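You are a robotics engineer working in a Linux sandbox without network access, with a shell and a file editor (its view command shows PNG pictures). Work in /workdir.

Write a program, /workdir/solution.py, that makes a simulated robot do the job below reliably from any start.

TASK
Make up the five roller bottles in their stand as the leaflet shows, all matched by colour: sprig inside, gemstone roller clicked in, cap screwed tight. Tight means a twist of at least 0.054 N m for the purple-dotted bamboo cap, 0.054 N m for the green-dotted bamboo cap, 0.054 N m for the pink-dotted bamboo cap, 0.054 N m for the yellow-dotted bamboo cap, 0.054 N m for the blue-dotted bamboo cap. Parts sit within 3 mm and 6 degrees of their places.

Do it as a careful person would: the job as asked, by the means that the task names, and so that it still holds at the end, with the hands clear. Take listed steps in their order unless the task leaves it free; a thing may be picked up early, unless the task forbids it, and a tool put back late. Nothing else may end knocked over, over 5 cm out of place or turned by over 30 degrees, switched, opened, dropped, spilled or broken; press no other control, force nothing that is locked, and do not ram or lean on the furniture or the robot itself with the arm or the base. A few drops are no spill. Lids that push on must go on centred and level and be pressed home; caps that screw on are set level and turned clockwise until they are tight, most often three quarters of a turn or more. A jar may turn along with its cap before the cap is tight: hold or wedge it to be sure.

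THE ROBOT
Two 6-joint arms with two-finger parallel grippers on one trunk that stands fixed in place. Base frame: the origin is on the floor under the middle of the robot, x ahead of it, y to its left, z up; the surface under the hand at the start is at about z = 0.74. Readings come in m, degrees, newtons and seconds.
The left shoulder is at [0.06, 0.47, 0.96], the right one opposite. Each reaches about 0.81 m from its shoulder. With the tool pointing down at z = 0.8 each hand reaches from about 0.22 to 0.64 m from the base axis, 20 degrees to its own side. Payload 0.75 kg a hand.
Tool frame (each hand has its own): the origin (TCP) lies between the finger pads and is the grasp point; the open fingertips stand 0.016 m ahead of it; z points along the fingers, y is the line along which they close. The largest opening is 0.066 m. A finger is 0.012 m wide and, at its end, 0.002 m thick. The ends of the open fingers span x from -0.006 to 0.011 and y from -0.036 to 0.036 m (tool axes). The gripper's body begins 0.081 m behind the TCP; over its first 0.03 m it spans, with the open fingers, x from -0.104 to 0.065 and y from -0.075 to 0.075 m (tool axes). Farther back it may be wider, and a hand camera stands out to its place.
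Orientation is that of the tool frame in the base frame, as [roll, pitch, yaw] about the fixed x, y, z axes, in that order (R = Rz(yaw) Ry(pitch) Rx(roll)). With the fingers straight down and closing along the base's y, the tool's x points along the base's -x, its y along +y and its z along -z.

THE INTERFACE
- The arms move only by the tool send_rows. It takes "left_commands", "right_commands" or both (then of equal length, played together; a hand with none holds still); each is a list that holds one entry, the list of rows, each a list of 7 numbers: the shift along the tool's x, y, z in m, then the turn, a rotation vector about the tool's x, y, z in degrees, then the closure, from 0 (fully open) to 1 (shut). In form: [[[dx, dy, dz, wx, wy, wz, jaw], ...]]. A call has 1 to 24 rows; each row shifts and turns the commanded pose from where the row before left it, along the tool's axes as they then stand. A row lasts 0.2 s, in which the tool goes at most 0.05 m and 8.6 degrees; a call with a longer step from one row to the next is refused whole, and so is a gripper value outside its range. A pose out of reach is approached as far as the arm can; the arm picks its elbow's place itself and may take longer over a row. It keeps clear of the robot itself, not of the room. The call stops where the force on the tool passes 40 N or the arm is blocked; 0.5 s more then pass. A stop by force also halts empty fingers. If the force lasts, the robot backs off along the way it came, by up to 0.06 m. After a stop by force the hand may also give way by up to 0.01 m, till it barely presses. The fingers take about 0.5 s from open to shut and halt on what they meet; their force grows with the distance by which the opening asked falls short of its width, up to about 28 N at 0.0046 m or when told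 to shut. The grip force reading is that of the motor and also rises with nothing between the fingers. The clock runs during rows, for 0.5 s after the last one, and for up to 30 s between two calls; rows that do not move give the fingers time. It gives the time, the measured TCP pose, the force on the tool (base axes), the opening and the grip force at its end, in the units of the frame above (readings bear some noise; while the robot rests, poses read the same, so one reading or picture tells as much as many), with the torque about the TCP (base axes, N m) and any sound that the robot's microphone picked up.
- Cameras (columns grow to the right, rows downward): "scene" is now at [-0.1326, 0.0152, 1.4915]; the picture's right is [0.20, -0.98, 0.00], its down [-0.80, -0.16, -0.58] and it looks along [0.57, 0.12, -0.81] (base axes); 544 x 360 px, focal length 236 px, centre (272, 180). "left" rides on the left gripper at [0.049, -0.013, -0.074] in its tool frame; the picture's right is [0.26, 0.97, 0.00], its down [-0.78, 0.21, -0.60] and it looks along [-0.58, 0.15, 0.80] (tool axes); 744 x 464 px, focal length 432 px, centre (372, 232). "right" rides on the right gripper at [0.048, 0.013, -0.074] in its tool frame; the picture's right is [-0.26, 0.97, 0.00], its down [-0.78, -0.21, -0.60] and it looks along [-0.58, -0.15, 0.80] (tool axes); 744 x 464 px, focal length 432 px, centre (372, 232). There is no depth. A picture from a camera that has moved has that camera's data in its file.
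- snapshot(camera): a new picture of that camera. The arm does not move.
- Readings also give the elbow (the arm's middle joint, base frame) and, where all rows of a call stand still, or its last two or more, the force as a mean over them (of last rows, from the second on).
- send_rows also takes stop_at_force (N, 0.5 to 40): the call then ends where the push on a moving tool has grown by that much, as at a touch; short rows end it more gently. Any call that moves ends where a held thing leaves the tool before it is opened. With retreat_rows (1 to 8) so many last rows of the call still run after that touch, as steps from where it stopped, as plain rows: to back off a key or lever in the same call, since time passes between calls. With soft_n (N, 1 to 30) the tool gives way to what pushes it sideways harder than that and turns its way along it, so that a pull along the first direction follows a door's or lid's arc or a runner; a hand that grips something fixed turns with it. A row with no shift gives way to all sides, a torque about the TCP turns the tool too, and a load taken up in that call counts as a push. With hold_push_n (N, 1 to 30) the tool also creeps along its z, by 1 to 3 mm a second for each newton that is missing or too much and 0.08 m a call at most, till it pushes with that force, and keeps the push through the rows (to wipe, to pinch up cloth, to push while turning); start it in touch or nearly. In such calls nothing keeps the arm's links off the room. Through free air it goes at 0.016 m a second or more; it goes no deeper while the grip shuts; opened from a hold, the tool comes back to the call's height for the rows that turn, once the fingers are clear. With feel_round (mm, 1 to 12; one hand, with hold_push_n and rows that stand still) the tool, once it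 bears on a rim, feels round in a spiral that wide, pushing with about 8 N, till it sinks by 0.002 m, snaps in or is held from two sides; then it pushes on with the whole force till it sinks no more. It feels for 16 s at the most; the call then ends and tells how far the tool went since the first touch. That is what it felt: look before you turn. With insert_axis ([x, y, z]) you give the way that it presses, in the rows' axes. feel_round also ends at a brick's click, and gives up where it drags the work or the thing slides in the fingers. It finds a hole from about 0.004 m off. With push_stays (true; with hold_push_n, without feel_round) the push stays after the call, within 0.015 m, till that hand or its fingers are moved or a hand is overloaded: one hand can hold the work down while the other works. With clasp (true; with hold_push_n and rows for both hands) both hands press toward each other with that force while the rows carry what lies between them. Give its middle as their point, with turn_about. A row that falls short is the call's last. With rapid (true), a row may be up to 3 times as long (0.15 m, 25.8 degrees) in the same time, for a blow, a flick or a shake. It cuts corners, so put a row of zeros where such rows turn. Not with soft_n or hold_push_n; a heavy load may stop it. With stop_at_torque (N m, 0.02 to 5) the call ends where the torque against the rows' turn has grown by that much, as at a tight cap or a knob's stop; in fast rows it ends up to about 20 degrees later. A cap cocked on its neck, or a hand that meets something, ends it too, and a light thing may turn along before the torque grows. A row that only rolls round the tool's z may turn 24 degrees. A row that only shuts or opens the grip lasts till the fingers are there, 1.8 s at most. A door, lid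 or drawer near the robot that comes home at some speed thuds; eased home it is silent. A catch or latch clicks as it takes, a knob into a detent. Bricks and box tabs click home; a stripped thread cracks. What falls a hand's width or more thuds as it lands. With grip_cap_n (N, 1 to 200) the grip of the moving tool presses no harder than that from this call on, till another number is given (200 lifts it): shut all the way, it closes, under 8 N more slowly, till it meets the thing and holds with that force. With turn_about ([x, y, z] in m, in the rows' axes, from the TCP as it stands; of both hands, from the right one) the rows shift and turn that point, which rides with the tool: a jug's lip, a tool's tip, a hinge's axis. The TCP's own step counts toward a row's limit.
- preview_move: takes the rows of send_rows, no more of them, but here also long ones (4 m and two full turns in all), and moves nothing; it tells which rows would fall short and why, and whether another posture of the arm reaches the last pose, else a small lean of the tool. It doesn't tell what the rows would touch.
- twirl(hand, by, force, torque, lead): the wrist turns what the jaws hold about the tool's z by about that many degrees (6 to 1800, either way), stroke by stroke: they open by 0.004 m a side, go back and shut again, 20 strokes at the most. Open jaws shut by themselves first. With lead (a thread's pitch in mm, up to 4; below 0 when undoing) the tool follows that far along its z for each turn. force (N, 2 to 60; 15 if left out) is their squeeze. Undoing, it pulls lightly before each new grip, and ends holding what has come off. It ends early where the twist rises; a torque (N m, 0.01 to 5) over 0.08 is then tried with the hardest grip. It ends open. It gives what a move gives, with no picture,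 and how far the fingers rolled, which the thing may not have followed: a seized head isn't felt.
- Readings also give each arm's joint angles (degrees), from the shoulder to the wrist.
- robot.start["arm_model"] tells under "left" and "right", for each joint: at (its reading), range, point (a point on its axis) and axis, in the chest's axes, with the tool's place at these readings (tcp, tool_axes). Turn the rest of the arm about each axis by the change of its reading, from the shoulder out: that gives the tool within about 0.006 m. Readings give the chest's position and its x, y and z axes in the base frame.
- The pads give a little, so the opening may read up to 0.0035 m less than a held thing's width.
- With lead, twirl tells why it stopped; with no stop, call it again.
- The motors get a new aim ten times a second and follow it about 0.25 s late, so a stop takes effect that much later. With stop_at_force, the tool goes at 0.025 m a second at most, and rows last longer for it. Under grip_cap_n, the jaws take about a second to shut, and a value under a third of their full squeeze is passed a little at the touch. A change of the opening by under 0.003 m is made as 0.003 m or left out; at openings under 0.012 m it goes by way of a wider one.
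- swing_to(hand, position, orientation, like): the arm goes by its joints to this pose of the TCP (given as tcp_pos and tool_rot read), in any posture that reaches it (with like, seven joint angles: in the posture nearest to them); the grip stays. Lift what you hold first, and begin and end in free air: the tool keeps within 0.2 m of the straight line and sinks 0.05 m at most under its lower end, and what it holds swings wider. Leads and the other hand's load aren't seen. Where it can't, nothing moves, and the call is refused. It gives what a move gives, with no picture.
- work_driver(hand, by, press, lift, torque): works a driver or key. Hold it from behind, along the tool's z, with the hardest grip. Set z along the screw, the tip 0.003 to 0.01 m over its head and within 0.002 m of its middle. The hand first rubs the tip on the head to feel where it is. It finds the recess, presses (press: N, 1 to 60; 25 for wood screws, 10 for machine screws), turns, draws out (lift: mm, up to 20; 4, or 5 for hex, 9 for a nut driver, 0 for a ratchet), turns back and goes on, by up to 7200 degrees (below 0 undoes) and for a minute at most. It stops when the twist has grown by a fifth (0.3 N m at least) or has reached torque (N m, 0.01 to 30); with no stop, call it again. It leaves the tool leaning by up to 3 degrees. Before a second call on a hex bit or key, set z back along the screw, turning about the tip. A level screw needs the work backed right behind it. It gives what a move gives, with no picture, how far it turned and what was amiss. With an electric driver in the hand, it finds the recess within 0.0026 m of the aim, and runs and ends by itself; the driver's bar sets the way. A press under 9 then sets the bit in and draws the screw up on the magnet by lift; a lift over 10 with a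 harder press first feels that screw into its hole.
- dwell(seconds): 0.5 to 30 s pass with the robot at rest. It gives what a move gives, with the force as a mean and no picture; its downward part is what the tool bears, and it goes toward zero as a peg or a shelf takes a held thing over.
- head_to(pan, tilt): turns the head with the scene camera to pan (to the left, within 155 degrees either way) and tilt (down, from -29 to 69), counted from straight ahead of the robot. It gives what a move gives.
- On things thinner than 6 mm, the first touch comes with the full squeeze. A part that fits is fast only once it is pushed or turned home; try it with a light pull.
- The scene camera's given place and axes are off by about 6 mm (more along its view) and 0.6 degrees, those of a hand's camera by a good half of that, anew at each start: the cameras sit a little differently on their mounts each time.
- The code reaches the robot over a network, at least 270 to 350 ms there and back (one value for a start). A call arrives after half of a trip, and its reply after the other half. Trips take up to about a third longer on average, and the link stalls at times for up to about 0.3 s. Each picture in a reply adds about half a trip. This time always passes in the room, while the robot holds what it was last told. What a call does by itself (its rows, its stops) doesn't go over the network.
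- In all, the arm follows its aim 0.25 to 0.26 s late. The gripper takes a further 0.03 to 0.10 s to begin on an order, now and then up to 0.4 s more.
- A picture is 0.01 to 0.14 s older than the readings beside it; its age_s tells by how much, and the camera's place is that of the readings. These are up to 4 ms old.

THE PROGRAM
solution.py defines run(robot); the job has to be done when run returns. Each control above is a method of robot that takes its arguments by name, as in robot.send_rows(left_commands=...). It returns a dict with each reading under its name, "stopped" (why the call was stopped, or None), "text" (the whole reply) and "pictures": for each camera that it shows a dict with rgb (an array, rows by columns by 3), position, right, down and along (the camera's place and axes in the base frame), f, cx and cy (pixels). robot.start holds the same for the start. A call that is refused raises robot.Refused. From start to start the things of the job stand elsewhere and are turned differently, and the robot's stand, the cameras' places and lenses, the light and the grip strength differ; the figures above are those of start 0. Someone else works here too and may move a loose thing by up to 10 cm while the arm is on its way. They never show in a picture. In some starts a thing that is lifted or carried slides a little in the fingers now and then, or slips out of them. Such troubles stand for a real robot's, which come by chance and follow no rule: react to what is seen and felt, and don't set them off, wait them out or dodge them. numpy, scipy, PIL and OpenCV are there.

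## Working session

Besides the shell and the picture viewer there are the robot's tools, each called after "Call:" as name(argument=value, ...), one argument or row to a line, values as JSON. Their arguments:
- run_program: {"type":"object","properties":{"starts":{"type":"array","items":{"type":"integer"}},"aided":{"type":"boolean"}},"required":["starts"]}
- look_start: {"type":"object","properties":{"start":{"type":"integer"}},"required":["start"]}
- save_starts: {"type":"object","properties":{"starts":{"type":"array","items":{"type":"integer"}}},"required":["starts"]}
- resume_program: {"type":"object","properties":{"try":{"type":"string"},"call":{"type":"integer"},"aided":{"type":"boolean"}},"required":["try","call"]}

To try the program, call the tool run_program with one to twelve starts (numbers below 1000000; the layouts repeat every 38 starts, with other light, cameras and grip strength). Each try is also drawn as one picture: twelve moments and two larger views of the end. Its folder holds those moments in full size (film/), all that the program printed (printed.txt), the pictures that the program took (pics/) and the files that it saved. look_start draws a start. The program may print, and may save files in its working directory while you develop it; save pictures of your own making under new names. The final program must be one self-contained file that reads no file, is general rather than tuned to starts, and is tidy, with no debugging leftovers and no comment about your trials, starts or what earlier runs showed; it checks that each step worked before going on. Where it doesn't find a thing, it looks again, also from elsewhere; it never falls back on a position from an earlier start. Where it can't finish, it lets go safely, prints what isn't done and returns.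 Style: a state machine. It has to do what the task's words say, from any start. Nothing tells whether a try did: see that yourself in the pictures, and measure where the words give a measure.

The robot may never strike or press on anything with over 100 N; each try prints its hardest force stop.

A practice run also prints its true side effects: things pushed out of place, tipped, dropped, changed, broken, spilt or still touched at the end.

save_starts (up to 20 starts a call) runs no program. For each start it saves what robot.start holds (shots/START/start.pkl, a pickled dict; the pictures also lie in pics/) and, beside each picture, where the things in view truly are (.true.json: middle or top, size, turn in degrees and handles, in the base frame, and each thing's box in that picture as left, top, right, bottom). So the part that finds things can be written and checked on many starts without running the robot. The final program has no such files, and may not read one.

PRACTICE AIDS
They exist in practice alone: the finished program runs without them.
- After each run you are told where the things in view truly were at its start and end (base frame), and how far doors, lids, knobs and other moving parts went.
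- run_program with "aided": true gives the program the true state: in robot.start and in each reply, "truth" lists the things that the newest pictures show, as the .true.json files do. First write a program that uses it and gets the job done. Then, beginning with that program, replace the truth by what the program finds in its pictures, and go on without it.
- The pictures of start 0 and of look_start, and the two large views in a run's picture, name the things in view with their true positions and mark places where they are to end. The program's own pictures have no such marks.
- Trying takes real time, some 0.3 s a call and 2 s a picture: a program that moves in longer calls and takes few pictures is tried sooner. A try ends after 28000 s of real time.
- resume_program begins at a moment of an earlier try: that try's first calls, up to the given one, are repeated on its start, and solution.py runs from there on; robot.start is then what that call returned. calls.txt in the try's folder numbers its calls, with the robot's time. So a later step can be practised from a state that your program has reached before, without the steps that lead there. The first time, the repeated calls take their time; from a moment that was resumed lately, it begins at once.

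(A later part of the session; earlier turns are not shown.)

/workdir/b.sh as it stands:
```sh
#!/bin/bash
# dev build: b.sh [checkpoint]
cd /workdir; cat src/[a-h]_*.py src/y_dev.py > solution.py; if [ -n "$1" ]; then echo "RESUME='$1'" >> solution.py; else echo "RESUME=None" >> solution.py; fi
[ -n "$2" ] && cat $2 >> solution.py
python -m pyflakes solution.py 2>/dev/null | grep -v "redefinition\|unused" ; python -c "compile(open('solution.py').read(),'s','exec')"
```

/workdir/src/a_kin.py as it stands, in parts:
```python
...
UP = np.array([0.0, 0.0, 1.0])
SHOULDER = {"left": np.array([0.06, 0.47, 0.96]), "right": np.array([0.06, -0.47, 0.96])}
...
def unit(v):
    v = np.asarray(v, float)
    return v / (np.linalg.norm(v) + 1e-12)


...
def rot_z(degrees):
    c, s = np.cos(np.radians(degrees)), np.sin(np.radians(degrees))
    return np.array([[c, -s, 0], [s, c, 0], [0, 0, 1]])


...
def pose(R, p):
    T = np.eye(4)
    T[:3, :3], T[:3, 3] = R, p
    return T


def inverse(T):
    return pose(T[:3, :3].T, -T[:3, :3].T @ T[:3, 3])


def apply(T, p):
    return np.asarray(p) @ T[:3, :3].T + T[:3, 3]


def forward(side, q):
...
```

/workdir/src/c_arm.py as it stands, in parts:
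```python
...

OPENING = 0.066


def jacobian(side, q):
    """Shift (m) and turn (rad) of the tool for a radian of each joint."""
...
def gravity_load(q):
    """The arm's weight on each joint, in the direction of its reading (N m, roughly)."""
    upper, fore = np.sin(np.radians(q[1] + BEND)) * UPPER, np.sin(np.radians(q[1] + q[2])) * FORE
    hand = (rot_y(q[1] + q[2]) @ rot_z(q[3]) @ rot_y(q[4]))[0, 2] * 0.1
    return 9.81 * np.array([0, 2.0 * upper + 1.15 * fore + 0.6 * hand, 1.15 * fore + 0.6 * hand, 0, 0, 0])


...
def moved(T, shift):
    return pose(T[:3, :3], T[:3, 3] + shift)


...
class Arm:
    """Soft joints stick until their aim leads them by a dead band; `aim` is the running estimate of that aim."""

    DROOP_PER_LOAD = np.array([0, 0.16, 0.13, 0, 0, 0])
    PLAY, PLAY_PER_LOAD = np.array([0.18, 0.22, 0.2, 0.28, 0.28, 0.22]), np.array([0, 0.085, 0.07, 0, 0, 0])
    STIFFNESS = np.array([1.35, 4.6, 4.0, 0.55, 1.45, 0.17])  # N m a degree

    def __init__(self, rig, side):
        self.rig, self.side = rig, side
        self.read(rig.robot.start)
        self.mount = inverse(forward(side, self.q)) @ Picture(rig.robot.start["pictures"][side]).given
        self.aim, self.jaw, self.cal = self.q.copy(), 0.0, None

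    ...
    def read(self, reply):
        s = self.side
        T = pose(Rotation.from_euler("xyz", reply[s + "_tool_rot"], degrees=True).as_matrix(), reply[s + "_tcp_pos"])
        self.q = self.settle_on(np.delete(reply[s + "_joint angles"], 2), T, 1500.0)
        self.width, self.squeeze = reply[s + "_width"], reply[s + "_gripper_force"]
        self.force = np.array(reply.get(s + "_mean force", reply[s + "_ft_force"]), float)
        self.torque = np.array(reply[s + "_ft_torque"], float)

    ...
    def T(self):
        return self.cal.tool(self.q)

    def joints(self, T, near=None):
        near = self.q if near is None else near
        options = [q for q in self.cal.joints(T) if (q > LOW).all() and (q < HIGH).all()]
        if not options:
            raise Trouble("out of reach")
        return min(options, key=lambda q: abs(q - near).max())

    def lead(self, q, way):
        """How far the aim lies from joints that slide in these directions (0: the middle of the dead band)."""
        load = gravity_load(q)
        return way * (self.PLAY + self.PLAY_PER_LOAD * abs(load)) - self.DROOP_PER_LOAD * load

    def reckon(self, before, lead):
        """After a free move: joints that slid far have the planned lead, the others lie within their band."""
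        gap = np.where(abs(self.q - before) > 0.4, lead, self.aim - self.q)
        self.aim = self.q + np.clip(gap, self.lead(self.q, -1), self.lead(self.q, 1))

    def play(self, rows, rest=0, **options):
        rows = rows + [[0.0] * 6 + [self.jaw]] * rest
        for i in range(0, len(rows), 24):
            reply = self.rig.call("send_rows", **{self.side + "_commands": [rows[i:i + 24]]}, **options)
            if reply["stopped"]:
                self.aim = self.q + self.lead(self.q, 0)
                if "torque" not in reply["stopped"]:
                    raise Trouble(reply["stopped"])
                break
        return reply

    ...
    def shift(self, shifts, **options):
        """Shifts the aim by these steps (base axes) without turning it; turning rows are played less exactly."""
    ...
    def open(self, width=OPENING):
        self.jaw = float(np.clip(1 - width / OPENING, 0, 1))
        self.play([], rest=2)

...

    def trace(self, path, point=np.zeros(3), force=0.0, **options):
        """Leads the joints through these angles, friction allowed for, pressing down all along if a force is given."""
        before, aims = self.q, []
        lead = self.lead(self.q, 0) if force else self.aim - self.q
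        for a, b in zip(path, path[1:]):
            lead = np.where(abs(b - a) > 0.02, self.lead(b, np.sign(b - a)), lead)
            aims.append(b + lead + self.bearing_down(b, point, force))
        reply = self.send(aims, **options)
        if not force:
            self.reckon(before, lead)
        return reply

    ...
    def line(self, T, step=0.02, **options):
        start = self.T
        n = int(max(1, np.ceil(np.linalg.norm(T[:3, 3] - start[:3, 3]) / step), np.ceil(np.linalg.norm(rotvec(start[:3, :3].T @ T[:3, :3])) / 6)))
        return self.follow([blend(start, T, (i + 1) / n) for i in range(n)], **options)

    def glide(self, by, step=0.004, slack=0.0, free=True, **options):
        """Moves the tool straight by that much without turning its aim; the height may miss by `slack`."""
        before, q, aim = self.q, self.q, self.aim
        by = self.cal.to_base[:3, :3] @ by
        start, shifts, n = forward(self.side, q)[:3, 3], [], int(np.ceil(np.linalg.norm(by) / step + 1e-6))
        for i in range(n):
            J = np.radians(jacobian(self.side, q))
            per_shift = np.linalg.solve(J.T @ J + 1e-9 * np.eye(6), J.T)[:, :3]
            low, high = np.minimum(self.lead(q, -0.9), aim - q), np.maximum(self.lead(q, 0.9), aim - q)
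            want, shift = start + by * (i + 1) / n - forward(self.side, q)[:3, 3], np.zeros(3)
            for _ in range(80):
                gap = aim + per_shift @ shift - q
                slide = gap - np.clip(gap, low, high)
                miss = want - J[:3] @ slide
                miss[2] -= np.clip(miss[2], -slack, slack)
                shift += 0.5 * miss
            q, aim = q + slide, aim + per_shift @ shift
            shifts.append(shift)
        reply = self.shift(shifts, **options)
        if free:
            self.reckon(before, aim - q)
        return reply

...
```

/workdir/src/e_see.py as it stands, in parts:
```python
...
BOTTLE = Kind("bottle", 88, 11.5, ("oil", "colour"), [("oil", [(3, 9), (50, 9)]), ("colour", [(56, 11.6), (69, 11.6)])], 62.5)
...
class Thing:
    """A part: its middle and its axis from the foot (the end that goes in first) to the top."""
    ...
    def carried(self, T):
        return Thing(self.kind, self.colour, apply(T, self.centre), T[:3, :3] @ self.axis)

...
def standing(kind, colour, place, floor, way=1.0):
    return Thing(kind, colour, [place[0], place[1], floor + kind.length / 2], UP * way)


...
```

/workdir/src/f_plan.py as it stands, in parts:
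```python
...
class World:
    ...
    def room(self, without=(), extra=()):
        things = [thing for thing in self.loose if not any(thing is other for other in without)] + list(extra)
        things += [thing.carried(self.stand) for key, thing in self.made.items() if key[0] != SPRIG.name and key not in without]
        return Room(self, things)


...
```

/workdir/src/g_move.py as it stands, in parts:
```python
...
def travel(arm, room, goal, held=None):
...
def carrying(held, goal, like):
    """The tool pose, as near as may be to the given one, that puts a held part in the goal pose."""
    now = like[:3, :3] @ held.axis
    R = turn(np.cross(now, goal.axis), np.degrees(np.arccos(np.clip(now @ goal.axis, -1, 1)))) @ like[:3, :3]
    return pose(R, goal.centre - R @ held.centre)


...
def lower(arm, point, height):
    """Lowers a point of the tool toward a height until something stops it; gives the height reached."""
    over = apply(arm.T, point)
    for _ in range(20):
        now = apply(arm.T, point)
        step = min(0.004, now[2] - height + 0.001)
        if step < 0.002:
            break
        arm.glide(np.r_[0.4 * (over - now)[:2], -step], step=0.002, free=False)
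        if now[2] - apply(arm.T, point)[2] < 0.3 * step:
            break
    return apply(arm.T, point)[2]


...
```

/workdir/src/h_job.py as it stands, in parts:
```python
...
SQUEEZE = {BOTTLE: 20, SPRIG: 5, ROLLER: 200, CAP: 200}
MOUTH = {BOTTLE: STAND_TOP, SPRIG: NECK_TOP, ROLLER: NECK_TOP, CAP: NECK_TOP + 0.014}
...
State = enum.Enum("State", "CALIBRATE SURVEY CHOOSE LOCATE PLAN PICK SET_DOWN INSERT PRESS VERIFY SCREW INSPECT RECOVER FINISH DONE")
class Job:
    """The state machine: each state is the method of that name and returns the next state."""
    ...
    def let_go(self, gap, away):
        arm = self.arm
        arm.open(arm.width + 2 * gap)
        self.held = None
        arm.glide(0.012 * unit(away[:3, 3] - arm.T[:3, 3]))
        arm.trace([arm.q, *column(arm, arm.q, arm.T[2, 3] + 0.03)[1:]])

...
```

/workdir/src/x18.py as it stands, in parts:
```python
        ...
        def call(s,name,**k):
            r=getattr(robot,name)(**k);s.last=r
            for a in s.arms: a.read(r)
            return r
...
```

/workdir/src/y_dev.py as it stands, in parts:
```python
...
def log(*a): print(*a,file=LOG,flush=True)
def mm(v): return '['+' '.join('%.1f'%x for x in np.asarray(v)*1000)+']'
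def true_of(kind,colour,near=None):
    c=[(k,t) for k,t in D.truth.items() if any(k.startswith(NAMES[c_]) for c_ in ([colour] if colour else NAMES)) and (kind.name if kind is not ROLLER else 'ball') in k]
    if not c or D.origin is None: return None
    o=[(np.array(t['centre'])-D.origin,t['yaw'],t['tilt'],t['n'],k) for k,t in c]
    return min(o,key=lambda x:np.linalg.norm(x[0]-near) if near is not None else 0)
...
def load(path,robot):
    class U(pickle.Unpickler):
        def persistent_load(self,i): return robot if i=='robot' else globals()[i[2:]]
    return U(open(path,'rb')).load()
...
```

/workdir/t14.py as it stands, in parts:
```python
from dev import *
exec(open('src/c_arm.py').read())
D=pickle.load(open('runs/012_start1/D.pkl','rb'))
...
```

View /workdir/v/a.png

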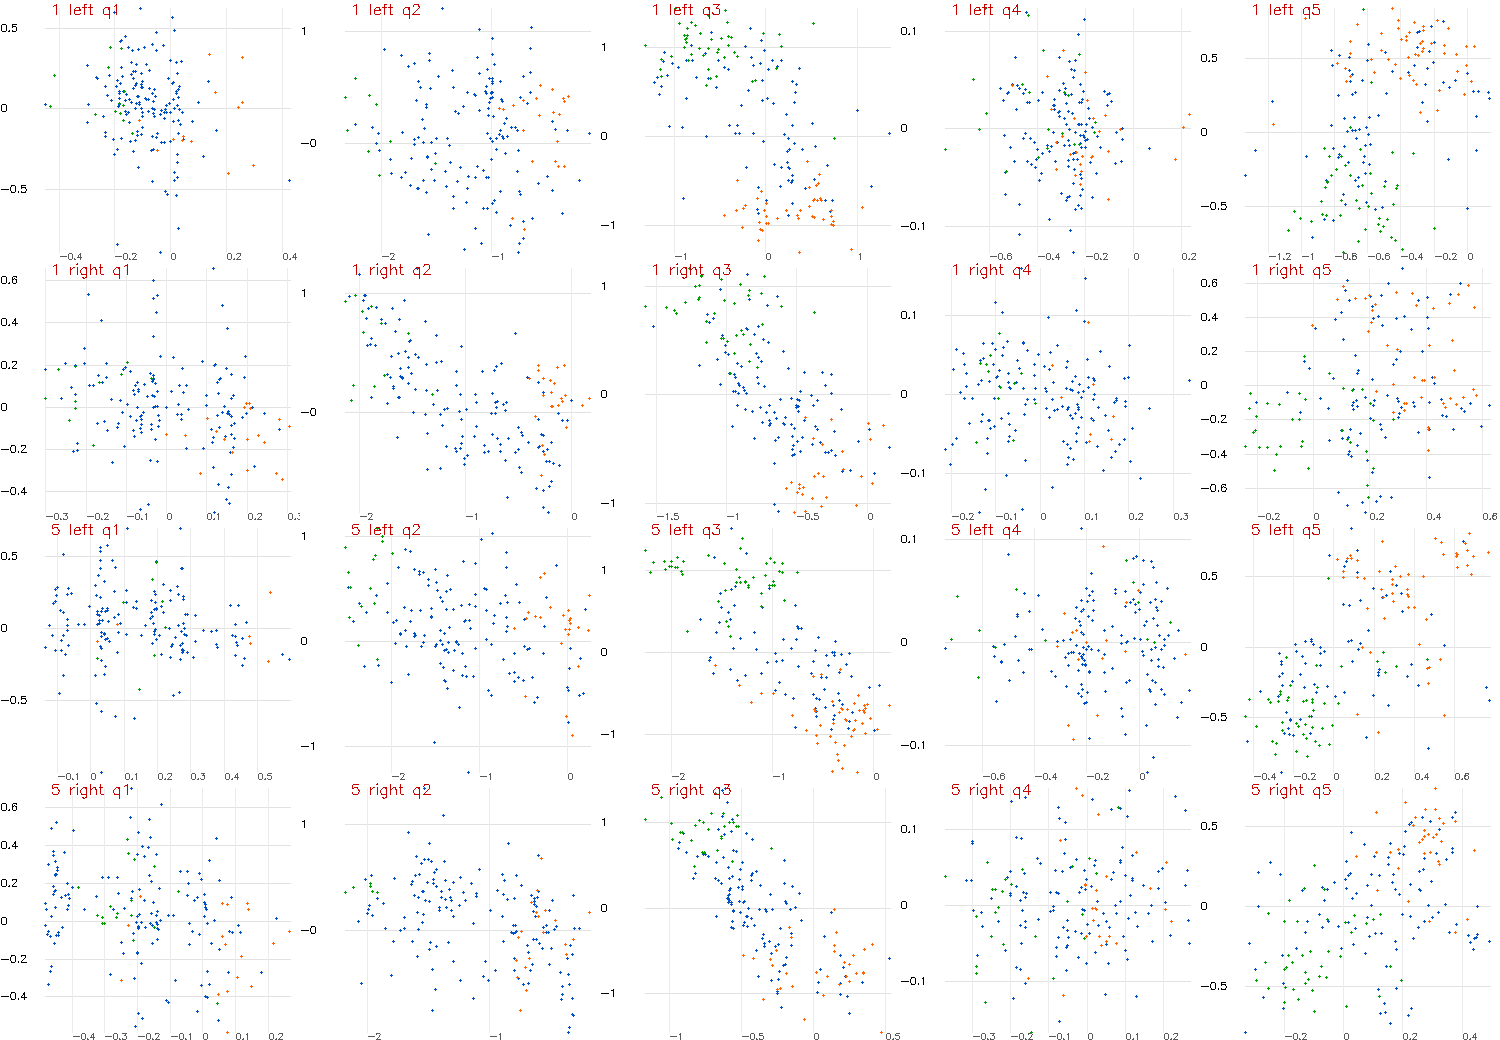

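```bash
cd /workdir; cat > t30.py <<'EOF'
from dev import *
SEQ=[]
for n in (0,1,5):
  D=pickle.load(open(f'runs/029_start{n}/D.pkl','rb'))
  idx=[i for i,d in enumerate(D) if d['tag']=='swing']+[len(D)]
  for k in range(3):
    S=D[idx[k]:idx[k+1]];side=S[0]['side']
    q=np.array([d['q'] for d in S]);a=np.array([d['aim'] for d in S]);t=np.array([d['t'] for d in S])
    L=np.array([gravity_load(x) for x in q]);J=np.radians(jacobian(side,q.mean(0)));T=forward(side,q.mean(0))
    rad=unit((T[:3,3]-SHOULDER[side])*[1,1,0]);B=np.array([rad,np.cross(UP,rad),UP])
    Jf=B@(J[:3]+np.cross(J[3:].T,[0,0,-0.055]).T)*1000
    SEQ.append(dict(n=n,side=side,q=q,a=a,t=t,L=L,J=Jf,F=np.array([d['F'] for d in S])@B.T,tag=[d['tag'] for d in S],sh=np.array([np.zeros(3) if d['sh'] is None else d['sh'] for d in S])*1000))
def old(s):
    g=s['a'][0]-s['q'][0];E=[]
    for i in range(1,len(s['q'])):
        L=s['L'][i];w=Arm.PLAY+Arm.PLAY_PER_LOAD*abs(L);c=-Arm.DROOP_PER_LOAD*L
        x=g+s['a'][i]-s['a'][i-1];lo,hi=np.minimum(c-.9*w,g),np.maximum(c+.9*w,g);lead=np.clip(x,lo,hi);p=x-lead;dq=s['q'][i]-s['q'][i-1]
        E.append(dq-p);g=np.clip(np.where(abs(dq)>0.4,lead,x-dq),c-w,c+w)
    return np.array(E)
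if __name__=='__main__':
  for s in SEQ:
    E=old(s);small=np.linalg.norm(s['sh'][1:],axis=1)<1.5
    print(s['n'],s['side'],s['q'][0].round(),'L',s['L'][0][1:3],E.std(0),(E@s['J'].T).std(0),(E[small]@s['J'].T).std(0))
  print(SEQ[0]['J'])
  for s in SEQ[:6]:
    q,a=s['q'],s['a'];dq=np.diff(q,axis=0);g=(a-q)[1:]
    print(s['n'],s['side'],' | '.join('%.2f(%.2f) %.2f(%.2f)'%(g[dq[:,j]>.15,j].mean(),g[dq[:,j]>.15,j].std(),g[dq[:,j]<-.15,j].mean(),g[dq[:,j]<-.15,j].std()) for j in range(5)))
EOF
python t30.py
```

```text
0 left [58. 43. 62. -3. 32. -2.] L [8.54 3.67] [0.04 0.07 0.14 0.1  0.11 0.08] [0.51 0.41 0.96] [0.47 0.32 0.87]
0 right [48. 24. 90.  7. 42. 11.] L [6.8  3.33] [0.04 0.06 0.09 0.06 0.07 0.07] [0.5  0.39 0.57] [0.42 0.26 0.54]
0 left [ 52.  35.  72. -10.  49.   0.] L [7.8  3.48] [0.05 0.07 0.13 0.05 0.1  0.07] [0.54 0.44 0.83] [0.43 0.42 0.65]
1 left [58. 43. 62. -3. 32. -3.] L [8.54 3.67] [0.04 0.06 0.18 0.07 0.13 0.08] [0.65 0.43 1.08] [0.63 0.33 1.01]
1 right [48. 24. 90.  8. 42. 10.] L [6.8  3.34] [0.04 0.08 0.12 0.04 0.11 0.07] [0.62 0.34 0.8 ] [0.49 0.29 0.61]
1 left [ 52.  35.  72. -10.  50.   0.] L [7.8  3.47] [0.04 0.06 0.12 0.04 0.13 0.07] [0.64 0.41 0.78] [0.53 0.31 0.69]
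5 left [58. 43. 62. -3. 32. -3.] L [8.53 3.67] [0.03 0.08 0.15 0.05 0.11 0.06] [0.58 0.38 1.07] [0.45 0.25 0.79]
5 right [48. 24. 90.  8. 42. 10.] L [6.79 3.33] [0.04 0.06 0.1  0.06 0.08 0.08] [0.52 0.36 0.62] [0.36 0.3  0.5 ]
5 left [ 52.  35.  72. -10.  50.   0.] L [7.8  3.47] [0.04 0.07 0.1  0.04 0.09 0.05] [0.5  0.37 0.75] [0.41 0.3  0.74]
[[  0.    -1.95  -4.92  -0.04  -3.56   0.02]
 [-11.81   0.01   0.04  -2.83   0.17  -0.64]
 [  0.   -11.81  -7.38  -0.09  -2.32   0.  ]]
0 left 0.07(0.10) -0.23(0.08) | -0.36(0.19) -2.29(0.25) | 0.02(0.26) -0.88(0.33) | 0.15(0.09) -0.06(0.09) | -0.23(0.11) -0.58(0.13)
0 right 0.53(0.04) 0.06(0.07) | -0.28(0.21) -1.27(0.30) | -0.43(0.29) -1.10(0.30) | -0.22(0.05) -0.53(0.06) | -0.03(0.10) -0.40(0.08)
0 left 0.49(0.19) -0.08(0.20) | 0.17(0.36) -1.19(0.14) | -1.74(0.51) -1.96(0.68) | 0.17(0.10) -0.12(0.07) | 0.79(0.38) 0.58(0.33)
1 left 0.14(0.13) -0.24(0.11) | -0.56(0.18) -2.29(0.04) | 0.27(0.40) -0.59(0.38) | -0.07(0.19) -0.43(0.16) | -0.33(0.24) -0.67(0.19)
1 right 0.16(0.09) -0.21(0.02) | -0.20(0.11) -1.87(0.07) | -0.29(0.18) -1.02(0.26) | 0.11(0.00) -0.09(0.03) | 0.33(0.13) -0.04(0.15)
1 left 0.00(0.05) -0.34(0.05) | -0.05(0.42) -1.35(0.37) | -0.97(0.77) -1.83(0.83) | 0.37(0.05) 0.04(0.02) | 0.50(0.38) 0.26(0.35)
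```

```bash
cd /workdir; cat > t31.py <<'EOF'
from t30 import *
from scipy.optimize import least_squares
def model(s,j,p):
    w,soft,thr,creep,pull=p
    L=abs(s['L'][0][j]);w=w*(Arm.PLAY[j]+Arm.PLAY_PER_LOAD[j]*L)
    g=0.;E=[];da=np.diff(s['a'][:,j]);dq=np.diff(s['q'][:,j]);sp=lambda x:soft*w*np.logaddexp(0,x/(soft*w))
    for a,d in zip(da,dq):
        x=g+a;pr=sp(x-w)-sp(-x-w);pr+=creep*(x-pr)
        E.append(d-pr);k=d*d/(d*d+thr*thr);g=np.clip((1-k)*(x-d)+k*(x-pr),-w*pull,w*pull)
    return np.array(E)
P=[]
for j in range(6):
    r=least_squares(lambda p:np.concatenate([model(s,j,p)[3:] for s in SEQ]),[1,.2,.3,.03,1.1],bounds=([.2,.01,.01,0,.5],[3,2,3,.5,3]),max_nfev=25,diff_step=1e-2)
    P.append(r.x);print(j+1,r.x,r.fun.std(),np.concatenate([old(s)[3:,j] for s in SEQ]).std())
E=np.vstack([np.array([model(s,j,P[j]) for j in range(6)]).T[3:]@s['J'].T for s in SEQ]);print(E.std(0),np.vstack([old(s)[3:]@s['J'].T for s in SEQ]).std(0))
E=np.vstack([np.array([model(s,j,P[j]) for j in range(6)]).T[3:] for s in SEQ]);print(np.corrcoef(E.T))
tags=np.concatenate([s['tag'][4:] for s in SEQ]);EC=np.vstack([np.array([model(s,j,P[j]) for j in range(6)]).T[3:]@s['J'].T for s in SEQ])
for t in sorted(set(tags)): print(t,(tags==t).sum(),EC[tags==t].std(0))
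sh=np.vstack([s['sh'][4:] for s in SEQ])
for ax in range(3):
  for sz in (.5,1,2,4,-.5,-1,-2,-4):
    m=abs(sh[:,ax]-sz)<1e-6;print('rtz'[ax],sz,m.sum(),EC[m].mean(0),EC[m].std(0))
EOF
python t31.py
```

```text
1 [1.04 0.12 0.01 0.07 0.94] 0.03577632302861324 0.04137820133903406
2 [1.13 0.11 0.01 0.04 0.93] 0.05372492087000331 0.06771233139117393
3 [1.13 0.12 0.21 0.12 0.93] 0.11725924034066697 0.12854179172729222
4 [0.5  0.15 0.09 0.07 0.96] 0.03728679401062687 0.05733458252615338
5 [0.87 0.06 0.15 0.2  0.93] 0.08550878081347574 0.10433082107655653
6 [0.92 0.03 0.18 0.12 0.95] 0.06028048538954949 0.06768834399785222
[0.48 0.34 0.71] [0.57 0.4  0.85]
[[ 1.    0.03 -0.04 -0.5   0.04  0.63]
 [ 0.03  1.   -0.38  0.02  0.14 -0.02]
 [-0.04 -0.38  1.    0.02 -0.64  0.01]
 [-0.5   0.02  0.02  1.   -0.01 -0.76]
 [ 0.04  0.14 -0.64 -0.01  1.   -0.01]
 [ 0.63 -0.02  0.01 -0.76 -0.01  1.  ]]
1/0 449 [0.46 0.33 0.7 ]
1/2 541 [0.46 0.38 0.65]
4/0 291 [0.5  0.33 0.76]
4/2 238 [0.56 0.31 0.85]
rest 59 [0.15 0.12 0.32]
r 0.5 42 [-0.15  0.02 -0.17] [0.47 0.17 0.78]
r 1 82 [-0.1   0.   -0.32] [0.63 0.18 0.96]
r 2 62 [-0.15 -0.01 -0.19] [0.47 0.15 0.73]
r 4 10 [-0.11  0.08 -0.22] [0.7  0.15 1.11]
r -0.5 48 [-0.07  0.03 -0.13] [0.51 0.1  0.75]
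r -1 64 [-0.05  0.03 -0.32] [0.8  0.18 1.44]
r -2 39 [0.04 0.05 0.1 ] [0.73 0.27 0.88]
r -4 22 [-0.06  0.09 -0.59] [0.92 0.21 1.12]
t 0.5 31 [ 0.06 -0.05  0.09] [0.21 0.35 0.27]
t 1 61 [ 0.01 -0.13  0.1 ] [0.25 0.47 0.33]
t 2 27 [0.14 0.08 0.17] [0.29 0.65 0.21]
t 4 20 [0.03 0.02 0.01] [0.2  0.84 0.27]
t -0.5 47 [-0.03  0.06  0.1 ] [0.34 0.32 0.37]
t -1 55 [-0.01  0.11  0.06] [0.2  0.49 0.24]
t -2 51 [-0.03  0.04  0.11] [0.31 0.65 0.3 ]
t -4 17 [-0.13 -0.1  -0.09] [0.32 0.8  0.47]
z 0.5 82 [ 0.02 -0.03  0.04] [0.27 0.14 0.29]
z 1 73 [0.05 0.   0.15] [0.37 0.18 0.57]
z 2 69 [ 0.11 -0.02  0.07] [0.47 0.2  0.7 ]
z 4 26 [-0.13  0.01 -0.22] [0.72 0.16 0.82]
z -0.5 126 [0.02 0.03 0.01] [0.32 0.1  0.49]
z -1 50 [-0.15  0.02 -0.16] [0.41 0.17 0.67]
z -2 67 [0.04 0.02 0.12] [0.57 0.2  0.6 ]
z -4 33 [-0.02  0.11 -0.07] [0.65 0.23 1.01]
```

```bash
cd /workdir; cat > t32.py <<'EOF'
from t30 import *
from scipy.optimize import least_squares
def model(s,j,p,mode):
    w,thr,c=p
    L=abs(s['L'][0][j]);w=w*(Arm.PLAY[j]+Arm.PLAY_PER_LOAD[j]*L)
    g=0.;E=[];da=np.diff(s['a'][:,j]);dq=np.diff(s['q'][:,j])
    for a,d in zip(da,dq):
        x=g+a;lead=np.clip(x,-w,w)
        if mode==1: lead=g+(1-c)*(lead-g)
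        if mode==2: lead=lead*(1-c)
        pr=x-lead
        E.append(d-pr);k=d*d/(d*d+thr*thr);g=np.clip(lead+(1-k)*(pr-d),-w,w)
    return np.array(E)
for mode in (0,1,2):
  P=[]
  for j in range(6):
    r=least_squares(lambda p:np.concatenate([model(s,j,p,mode)[3:] for s in SEQ]),[1,.2,.05],bounds=([.2,.01,0],[3,3,.5]),max_nfev=25,diff_step=1e-2)
    P.append(r.x)
  E=np.vstack([np.array([model(s,j,P[j],mode) for j in range(6)]).T[3:]@s['J'].T for s in SEQ]);print(mode,E.std(0),np.array(P).T)
EOF
python t32.py
```

```text
0 [0.5  0.35 0.79] [[0.92 1.   0.93 0.43 0.68 0.79]
 [0.03 0.06 0.21 0.03 0.1  0.1 ]
 [0.05 0.05 0.05 0.05 0.05 0.05]]
1 [0.5  0.35 0.78] [[0.93 1.01 0.97 0.47 0.72 0.87]
 [0.03 0.06 0.2  0.09 0.12 0.2 ]
 [0.01 0.01 0.06 0.1  0.1  0.12]]
2 [0.49 0.34 0.73] [[1.03 1.11 1.09 0.51 0.81 0.91]
 [0.01 0.01 0.2  0.09 0.15 0.19]
 [0.08 0.06 0.11 0.09 0.15 0.1 ]]
```

```bash
cd /workdir; python - <<'EOF'
import re
s=open('src/c_arm.py').read()
s=s.replace("np.array([0.18, 0.22, 0.2, 0.28, 0.28, 0.22]), np.array([0, 0.085, 0.07, 0, 0, 0])","np.array([0.165, 0.22, 0.19, 0.13, 0.2, 0.18]), np.array([0, 0.085, 0.065, 0, 0, 0])")
old=s[s.index("    def reckon("):s.index("    def play(")]
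new='''    def reckon(self, before, lead):
        """After a move that met nothing: joints that slid have the planned lead, the others lie within their band."""
        if self.force[2] < TOUCH:
            slid = (self.q - before) ** 2 / ((self.q - before) ** 2 + 0.12 ** 2)
            gap = slid * lead + (1 - slid) * (self.aim - self.q)
            self.aim = self.q + np.clip(gap, self.lead(self.q, -1), self.lead(self.q, 1))

'''
s=s.replace(old,new).replace("OPENING = 0.066\n","OPENING, TOUCH = 0.066, 2.5\n")
s=s.replace("slack=0.0, free=True, **options","slack=0.0, **options").replace("self.lead(q, -0.9)","self.lead(q, -1)").replace("self.lead(q, 0.9)","self.lead(q, 1)")
s=s.replace("        if free:\n            self.reckon(before, aim - q)","        self.reckon(before, aim - q)")
s=s.replace('''    def trace(self, path''','''    def bear(self, point, force, **options):
        """Shifts the aim so that a point of the tool that rests on something presses straight down that much harder."""
        J = jacobian(self.side, self.q)
        J = J[:3] + np.cross(J[3:].T, forward(self.side, self.q)[:3, :3] @ point).T
        return self.shift([np.radians(J / self.STIFFNESS) @ J.T @ (-force * UP)], **options)

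    def trace(self, path''')
open('src/c_arm.py','w').write(s)
EOF
cat > src/x19.py <<'EOF'
SQUEEZE[BOTTLE]=200
def descend(arm,point,goal,mouth,straight,tol=0.0006):
    waits=0;tr=[]
    for _ in range(40):
        now=apply(arm.T,point);miss=(goal-now)*[1,1,0];above=now[2]-mouth
        tr.append('%s%.0f'%(mm(np.r_[(now-goal)@BB[:,:2],above]),arm.force[2]))
        if now[2]<goal[2]+0.0008 or arm.force[2]>6.5: break
        if arm.force[2]>TOUCH and straight: arm.bear(point,3.0,rest=0);continue
        if above>0.0045: step=min(above-0.003,0.007)
        elif above>0.0012 and np.linalg.norm(miss)>tol and waits<5: step=0.0003;waits+=1
        else: step=0.0015 if above>-0.002 else 0.003
        arm.glide(miss*(0.9 if above>0.0005 else 0.0)-step*UP,step=0.004,slack=0.0005)
    log('   ',' '.join(tr))
    return now[2]
def _insert(self):
    global BB
    arm, kind, colour = self.arm, self.thing.kind, self.thing.colour
    seat = self.world.seat(kind, colour)
    goal=standing(kind, colour, seat.centre, MOUTH[kind] + 0.012)
    travel(arm, self.world.room(), arm.joints(moved(carrying(self.held, goal, self.way.put.T), 0.012 * UP), self.way.put.q), self.held)
    u=unit((seat.centre-arm.cal.shoulder)*[1,1,0]);v=np.cross(UP,u);BB=np.array([u,v,UP]).T
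    def tr(tag):
        self.call('snapshot',camera=arm.side);r=true_of(BOTTLE,colour);s=D.truth.get('roller bottle stand')
        self.world.stand=pose(rot_z(s['yaw']+90),(np.array(s['centre'])-D.origin)*[1,1,0])
        log(D.n,tag,'| held err',mm((self.held.carried(arm.T).centre-r[0])@BB),'tilt',r[2],'' if r[3]==D.n else 'old','stand',mm(np.array(s['centre'])-D.origin),s['yaw']+90,'' if s['n']==D.n else 'old')
    tr('start')
    trials=[(th,off) for off in [(0,0),(1.8,0),(0,1.8),(-1.8,0),(0,-1.8)] for th in (0,5,10)]
    for th,off in trials+[(5,(0,0))]*3:
        seat = self.world.seat(kind, colour)
        axis=unit(UP+u*np.tan(np.radians(th)));at=np.r_[seat.centre[:2],0]+(u*(off[0]-1.3*(th>0))+v*off[1])/1000
        try: T=carrying(self.held,Thing(kind,colour,at+UP*(MOUTH[kind]+0.012)+axis*0.044,axis),self.way.put.T);arm.line(T,0.006)
        except Trouble as e: log(e);continue
        z=descend(arm,self.held.foot,at+UP*(MOUTH[kind]-0.005),MOUTH[kind],th==0)
        ok=z<MOUTH[kind]-0.003
        tr('RES th %d off %s ok %d q3 %d'%(th,off,ok,arm.q[2]));trials=trials[1:]
        if ok and not trials: break
        arm.glide(axis*0.012)
    arm.line(carrying(self.held,standing(kind,colour,self.world.seat(kind,colour).centre,0.016),arm.T),0.004)
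    descend(arm,self.held.foot,seat.foot,MOUTH[kind],True);tr('bottom')
    self.world.made[kind.name, colour] = seat.carried(inverse(self.world.stand))
    self.let_go(0.003, moved(arm.T, UP))
    return State.VERIFY if colour!='pink' else State.DONE
Job.insert=_insert
Job.recover=lambda self: State.DONE
EOF
sed -i 's/, step=0.002, free=False)/, step=0.002)/' src/g_move.py
./b.sh "" src/x19.py
```

```text
(no output)
```

Call:
run_program(
  starts=[1,5,3],
  aided=true,
)

```text
start 1: the program ran to its end; ended at 900 s after 732 calls; force stops 0; side effects: none; picture: runs/030_start1/film.png
truly, at the start (base frame, m): lavender roller bottle middle [0.362, 0.292, 0.793], turned -107.0 degrees; lavender sprig middle [0.3, 0.229, 0.78], turned -90.0 degrees; rosemary roller bottle middle [0.484, 0.263, 0.793], turned -27.0 degrees; heather roller bottle middle [0.512, 0.149, 0.793], turned 118.0 degrees; heather sprig middle [0.3, 0.193, 0.78], turned -90.0 degrees; goldenrod roller bottle middle [0.354, 0.139, 0.793], turned -102.0 degrees; goldenrod sprig middle [0.3, 0.265, 0.78], turned -90.0 degrees; cornflower roller bottle middle [0.484, 0.219, 0.793], turned 97.0 degrees; amethyst roller ball middle [0.554, -0.202, 0.747], turned -60.0 degrees; purple-dotted bamboo cap middle [0.509, -0.189, 0.76], turned 44.0 degrees; jade roller ball middle [0.423, -0.32, 0.756], turned -34.0 degrees; green-dotted bamboo cap middle [0.443, -0.28, 0.761], turned -109.0 degrees; pink-dotted bamboo cap middle [0.339, -0.28, 0.761], turned -48.0 degrees; citrine roller ball middle [0.291, -0.389, 0.747], turned -141.0 degrees; yellow-dotted bamboo cap middle [0.434, -0.223, 0.761], turned 74.0 degrees; lapis roller ball middle [0.473, -0.33, 0.756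], turned -50.0 degrees
truly, at the end (base frame, m): lavender roller bottle middle [0.362, 0.292, 0.793], turned -107.0 degrees; rosemary roller bottle middle [0.484, 0.263, 0.793], turned -27.0 degrees; heather roller bottle middle [0.399, 0.015, 0.799], turned 102.0 degrees; goldenrod roller bottle middle [0.397, -0.031, 0.799], turned 17.0 degrees; cornflower roller bottle middle [0.395, -0.075, 0.799], turned -24.0 degrees; amethyst roller ball middle [0.554, -0.202, 0.747], turned -60.0 degrees; purple-dotted bamboo cap middle [0.509, -0.189, 0.76], turned 44.0 degrees; green-dotted bamboo cap middle [0.443, -0.279, 0.761], turned -109.0 degrees; pink-dotted bamboo cap middle [0.339, -0.279, 0.761], turned -48.0 degrees; yellow-dotted bamboo cap middle [0.434, -0.223, 0.761], turned 74.0 degrees; blue-dotted bamboo cap middle [0.384, -0.163, 0.761], turned -171.0 degrees; roller bottle stand middle [0.394, 0.016, 0.763], turned -93.0 degrees; blue work board middle [0.375, -0.015, 0.753], turned -90.0 degrees; roller bottle leaflet middle [0.681, 0.046, 0.873], turned -88.0 degrees; candle cup middle [0.48, 0.445, 0.766], turned -90.0 degrees

start 5: the program ran to its end; ended at 964 s after 705 calls; force stops 0; side effects: none; picture: runs/030_start5/film.png
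truly, at the start (base frame, m): lavender roller bottle middle [0.528, 0.321, 0.793], turned -93.0 degrees; lavender sprig middle [0.4, 0.279, 0.78], turned -90.0 degrees; rosemary roller bottle middle [0.611, 0.305, 0.793], turned -12.0 degrees; rosemary sprig middle [0.4, 0.171, 0.78], turned -90.0 degrees; heather roller bottle middle [0.608, 0.176, 0.793], turned 22.0 degrees; heather sprig middle [0.4, 0.243, 0.78], turned -90.0 degrees; goldenrod roller bottle middle [0.465, 0.199, 0.793], turned -110.0 degrees; goldenrod sprig middle [0.4, 0.315, 0.78], turned -90.0 degrees; cornflower roller bottle middle [0.611, 0.228, 0.793], turned -162.0 degrees; cornflower sprig middle [0.4, 0.207, 0.78], turned -90.0 degrees; amethyst roller ball middle [0.447, -0.184, 0.756], turned 169.0 degrees; purple-dotted bamboo cap middle [0.612, -0.123, 0.76], turned -113.0 degrees; jade roller ball middle [0.405, -0.325, 0.747], turned -70.0 degrees; green-dotted bamboo cap middle [0.585, -0.231, 0.761], turned -56.0 degrees; rose quartz roller ball middle [0.529, 0.188, 0.756], turned 77.0 degrees; pink-dotted bamboo cap middle [0.455, -0.232, 0.761], turned 95.0 degrees
truly, at the end (base frame, m): lavender roller bottle middle [0.528, 0.321, 0.793], turned -93.0 degrees; rosemary roller bottle middle [0.611, 0.305, 0.793], turned -12.0 degrees; heather roller bottle middle [0.492, 0.055, 0.799], turned 3.0 degrees; goldenrod roller bottle middle [0.492, 0.008, 0.799], turned 121.0 degrees; cornflower roller bottle middle [0.673, -0.013, 0.752], turned -174.0 degrees; purple-dotted bamboo cap middle [0.612, -0.123, 0.76], turned -113.0 degrees; green-dotted bamboo cap middle [0.585, -0.231, 0.761], turned -56.0 degrees; pink-dotted bamboo cap middle [0.455, -0.232, 0.761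], turned 95.0 degrees; citrine roller ball middle [0.528, -0.303, 0.747], turned -136.0 degrees; yellow-dotted bamboo cap middle [0.57, -0.185, 0.764], turned -90.0 degrees; blue-dotted bamboo cap middle [0.452, -0.1, 0.761], turned 137.0 degrees; roller bottle stand middle [0.487, 0.055, 0.763], turned -90.0 degrees; blue work board middle [0.475, 0.035, 0.753], turned -90.0 degrees; roller bottle leaflet middle [0.779, 0.006, 0.873], turned -84.0 degrees

start 3: the program ran to its end; ended at 960 s after 746 calls; force stops 0; side effects: none; picture: runs/030_start3/film.png
truly, at the start (base frame, m): lavender roller bottle middle [0.442, 0.253, 0.793], turned 170.0 degrees; lavender sprig middle [0.4, 0.179, 0.78], turned -90.0 degrees; rosemary roller bottle middle [0.559, 0.224, 0.793], turned -109.0 degrees; rosemary sprig middle [0.4, 0.071, 0.78], turned -90.0 degrees; heather roller bottle middle [0.607, 0.097, 0.793], turned 148.0 degrees; heather sprig middle [0.4, 0.143, 0.78], turned -90.0 degrees; goldenrod roller bottle middle [0.443, 0.119, 0.793], turned -111.0 degrees; goldenrod sprig middle [0.4, 0.215, 0.78], turned -90.0 degrees; cornflower roller bottle middle [0.598, 0.144, 0.793], turned -45.0 degrees; cornflower sprig middle [0.4, 0.107, 0.78], turned -90.0 degrees; amethyst roller ball middle [0.314, -0.097, 0.747], turned -166.0 degrees; purple-dotted bamboo cap middle [0.58, -0.22, 0.76], turned 27.0 degrees; jade roller ball middle [0.321, -0.03, 0.747], turned 111.0 degrees; green-dotted bamboo cap middle [0.552, -0.322, 0.761], turned 6.0 degrees; rose quartz roller ball middle [0.662, -0.306, 0.747], turned -45.0 degrees; pink-dotted bamboo cap middle [0.501, -0.358, 0.761], turned -59.0 degrees
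truly, at the end (base frame, m): lavender roller bottle middle [0.442, 0.253, 0.793], turned 170.0 degrees; heather roller bottle middle [0.496, -0.061, 0.799], turned 154.0 degrees; goldenrod roller bottle middle [0.493, -0.106, 0.799], turned 162.0 degrees; cornflower roller bottle middle [0.491, -0.153, 0.799], turned -75.0 degrees; purple-dotted bamboo cap middle [0.58, -0.22, 0.76], turned 27.0 degrees; green-dotted bamboo cap middle [0.552, -0.322, 0.761], turned 6.0 degrees; rose quartz roller ball middle [0.662, -0.306, 0.747], turned -45.0 degrees; pink-dotted bamboo cap middle [0.501, -0.358, 0.761], turned -59.0 degrees; yellow-dotted bamboo cap middle [0.588, -0.268, 0.761], turned -9.0 degrees; lapis roller ball middle [0.439, -0.258, 0.756], turned -12.0 degrees; blue-dotted bamboo cap middle [0.5, -0.272, 0.761], turned 11.0 degrees; roller bottle stand middle [0.49, -0.06, 0.763], turned -93.0 degrees; blue work board middle [0.475, -0.065, 0.753], turned -90.0 degrees; roller bottle leaflet middle [0.743, -0.026, 0.873], turned -89.0 degrees
```

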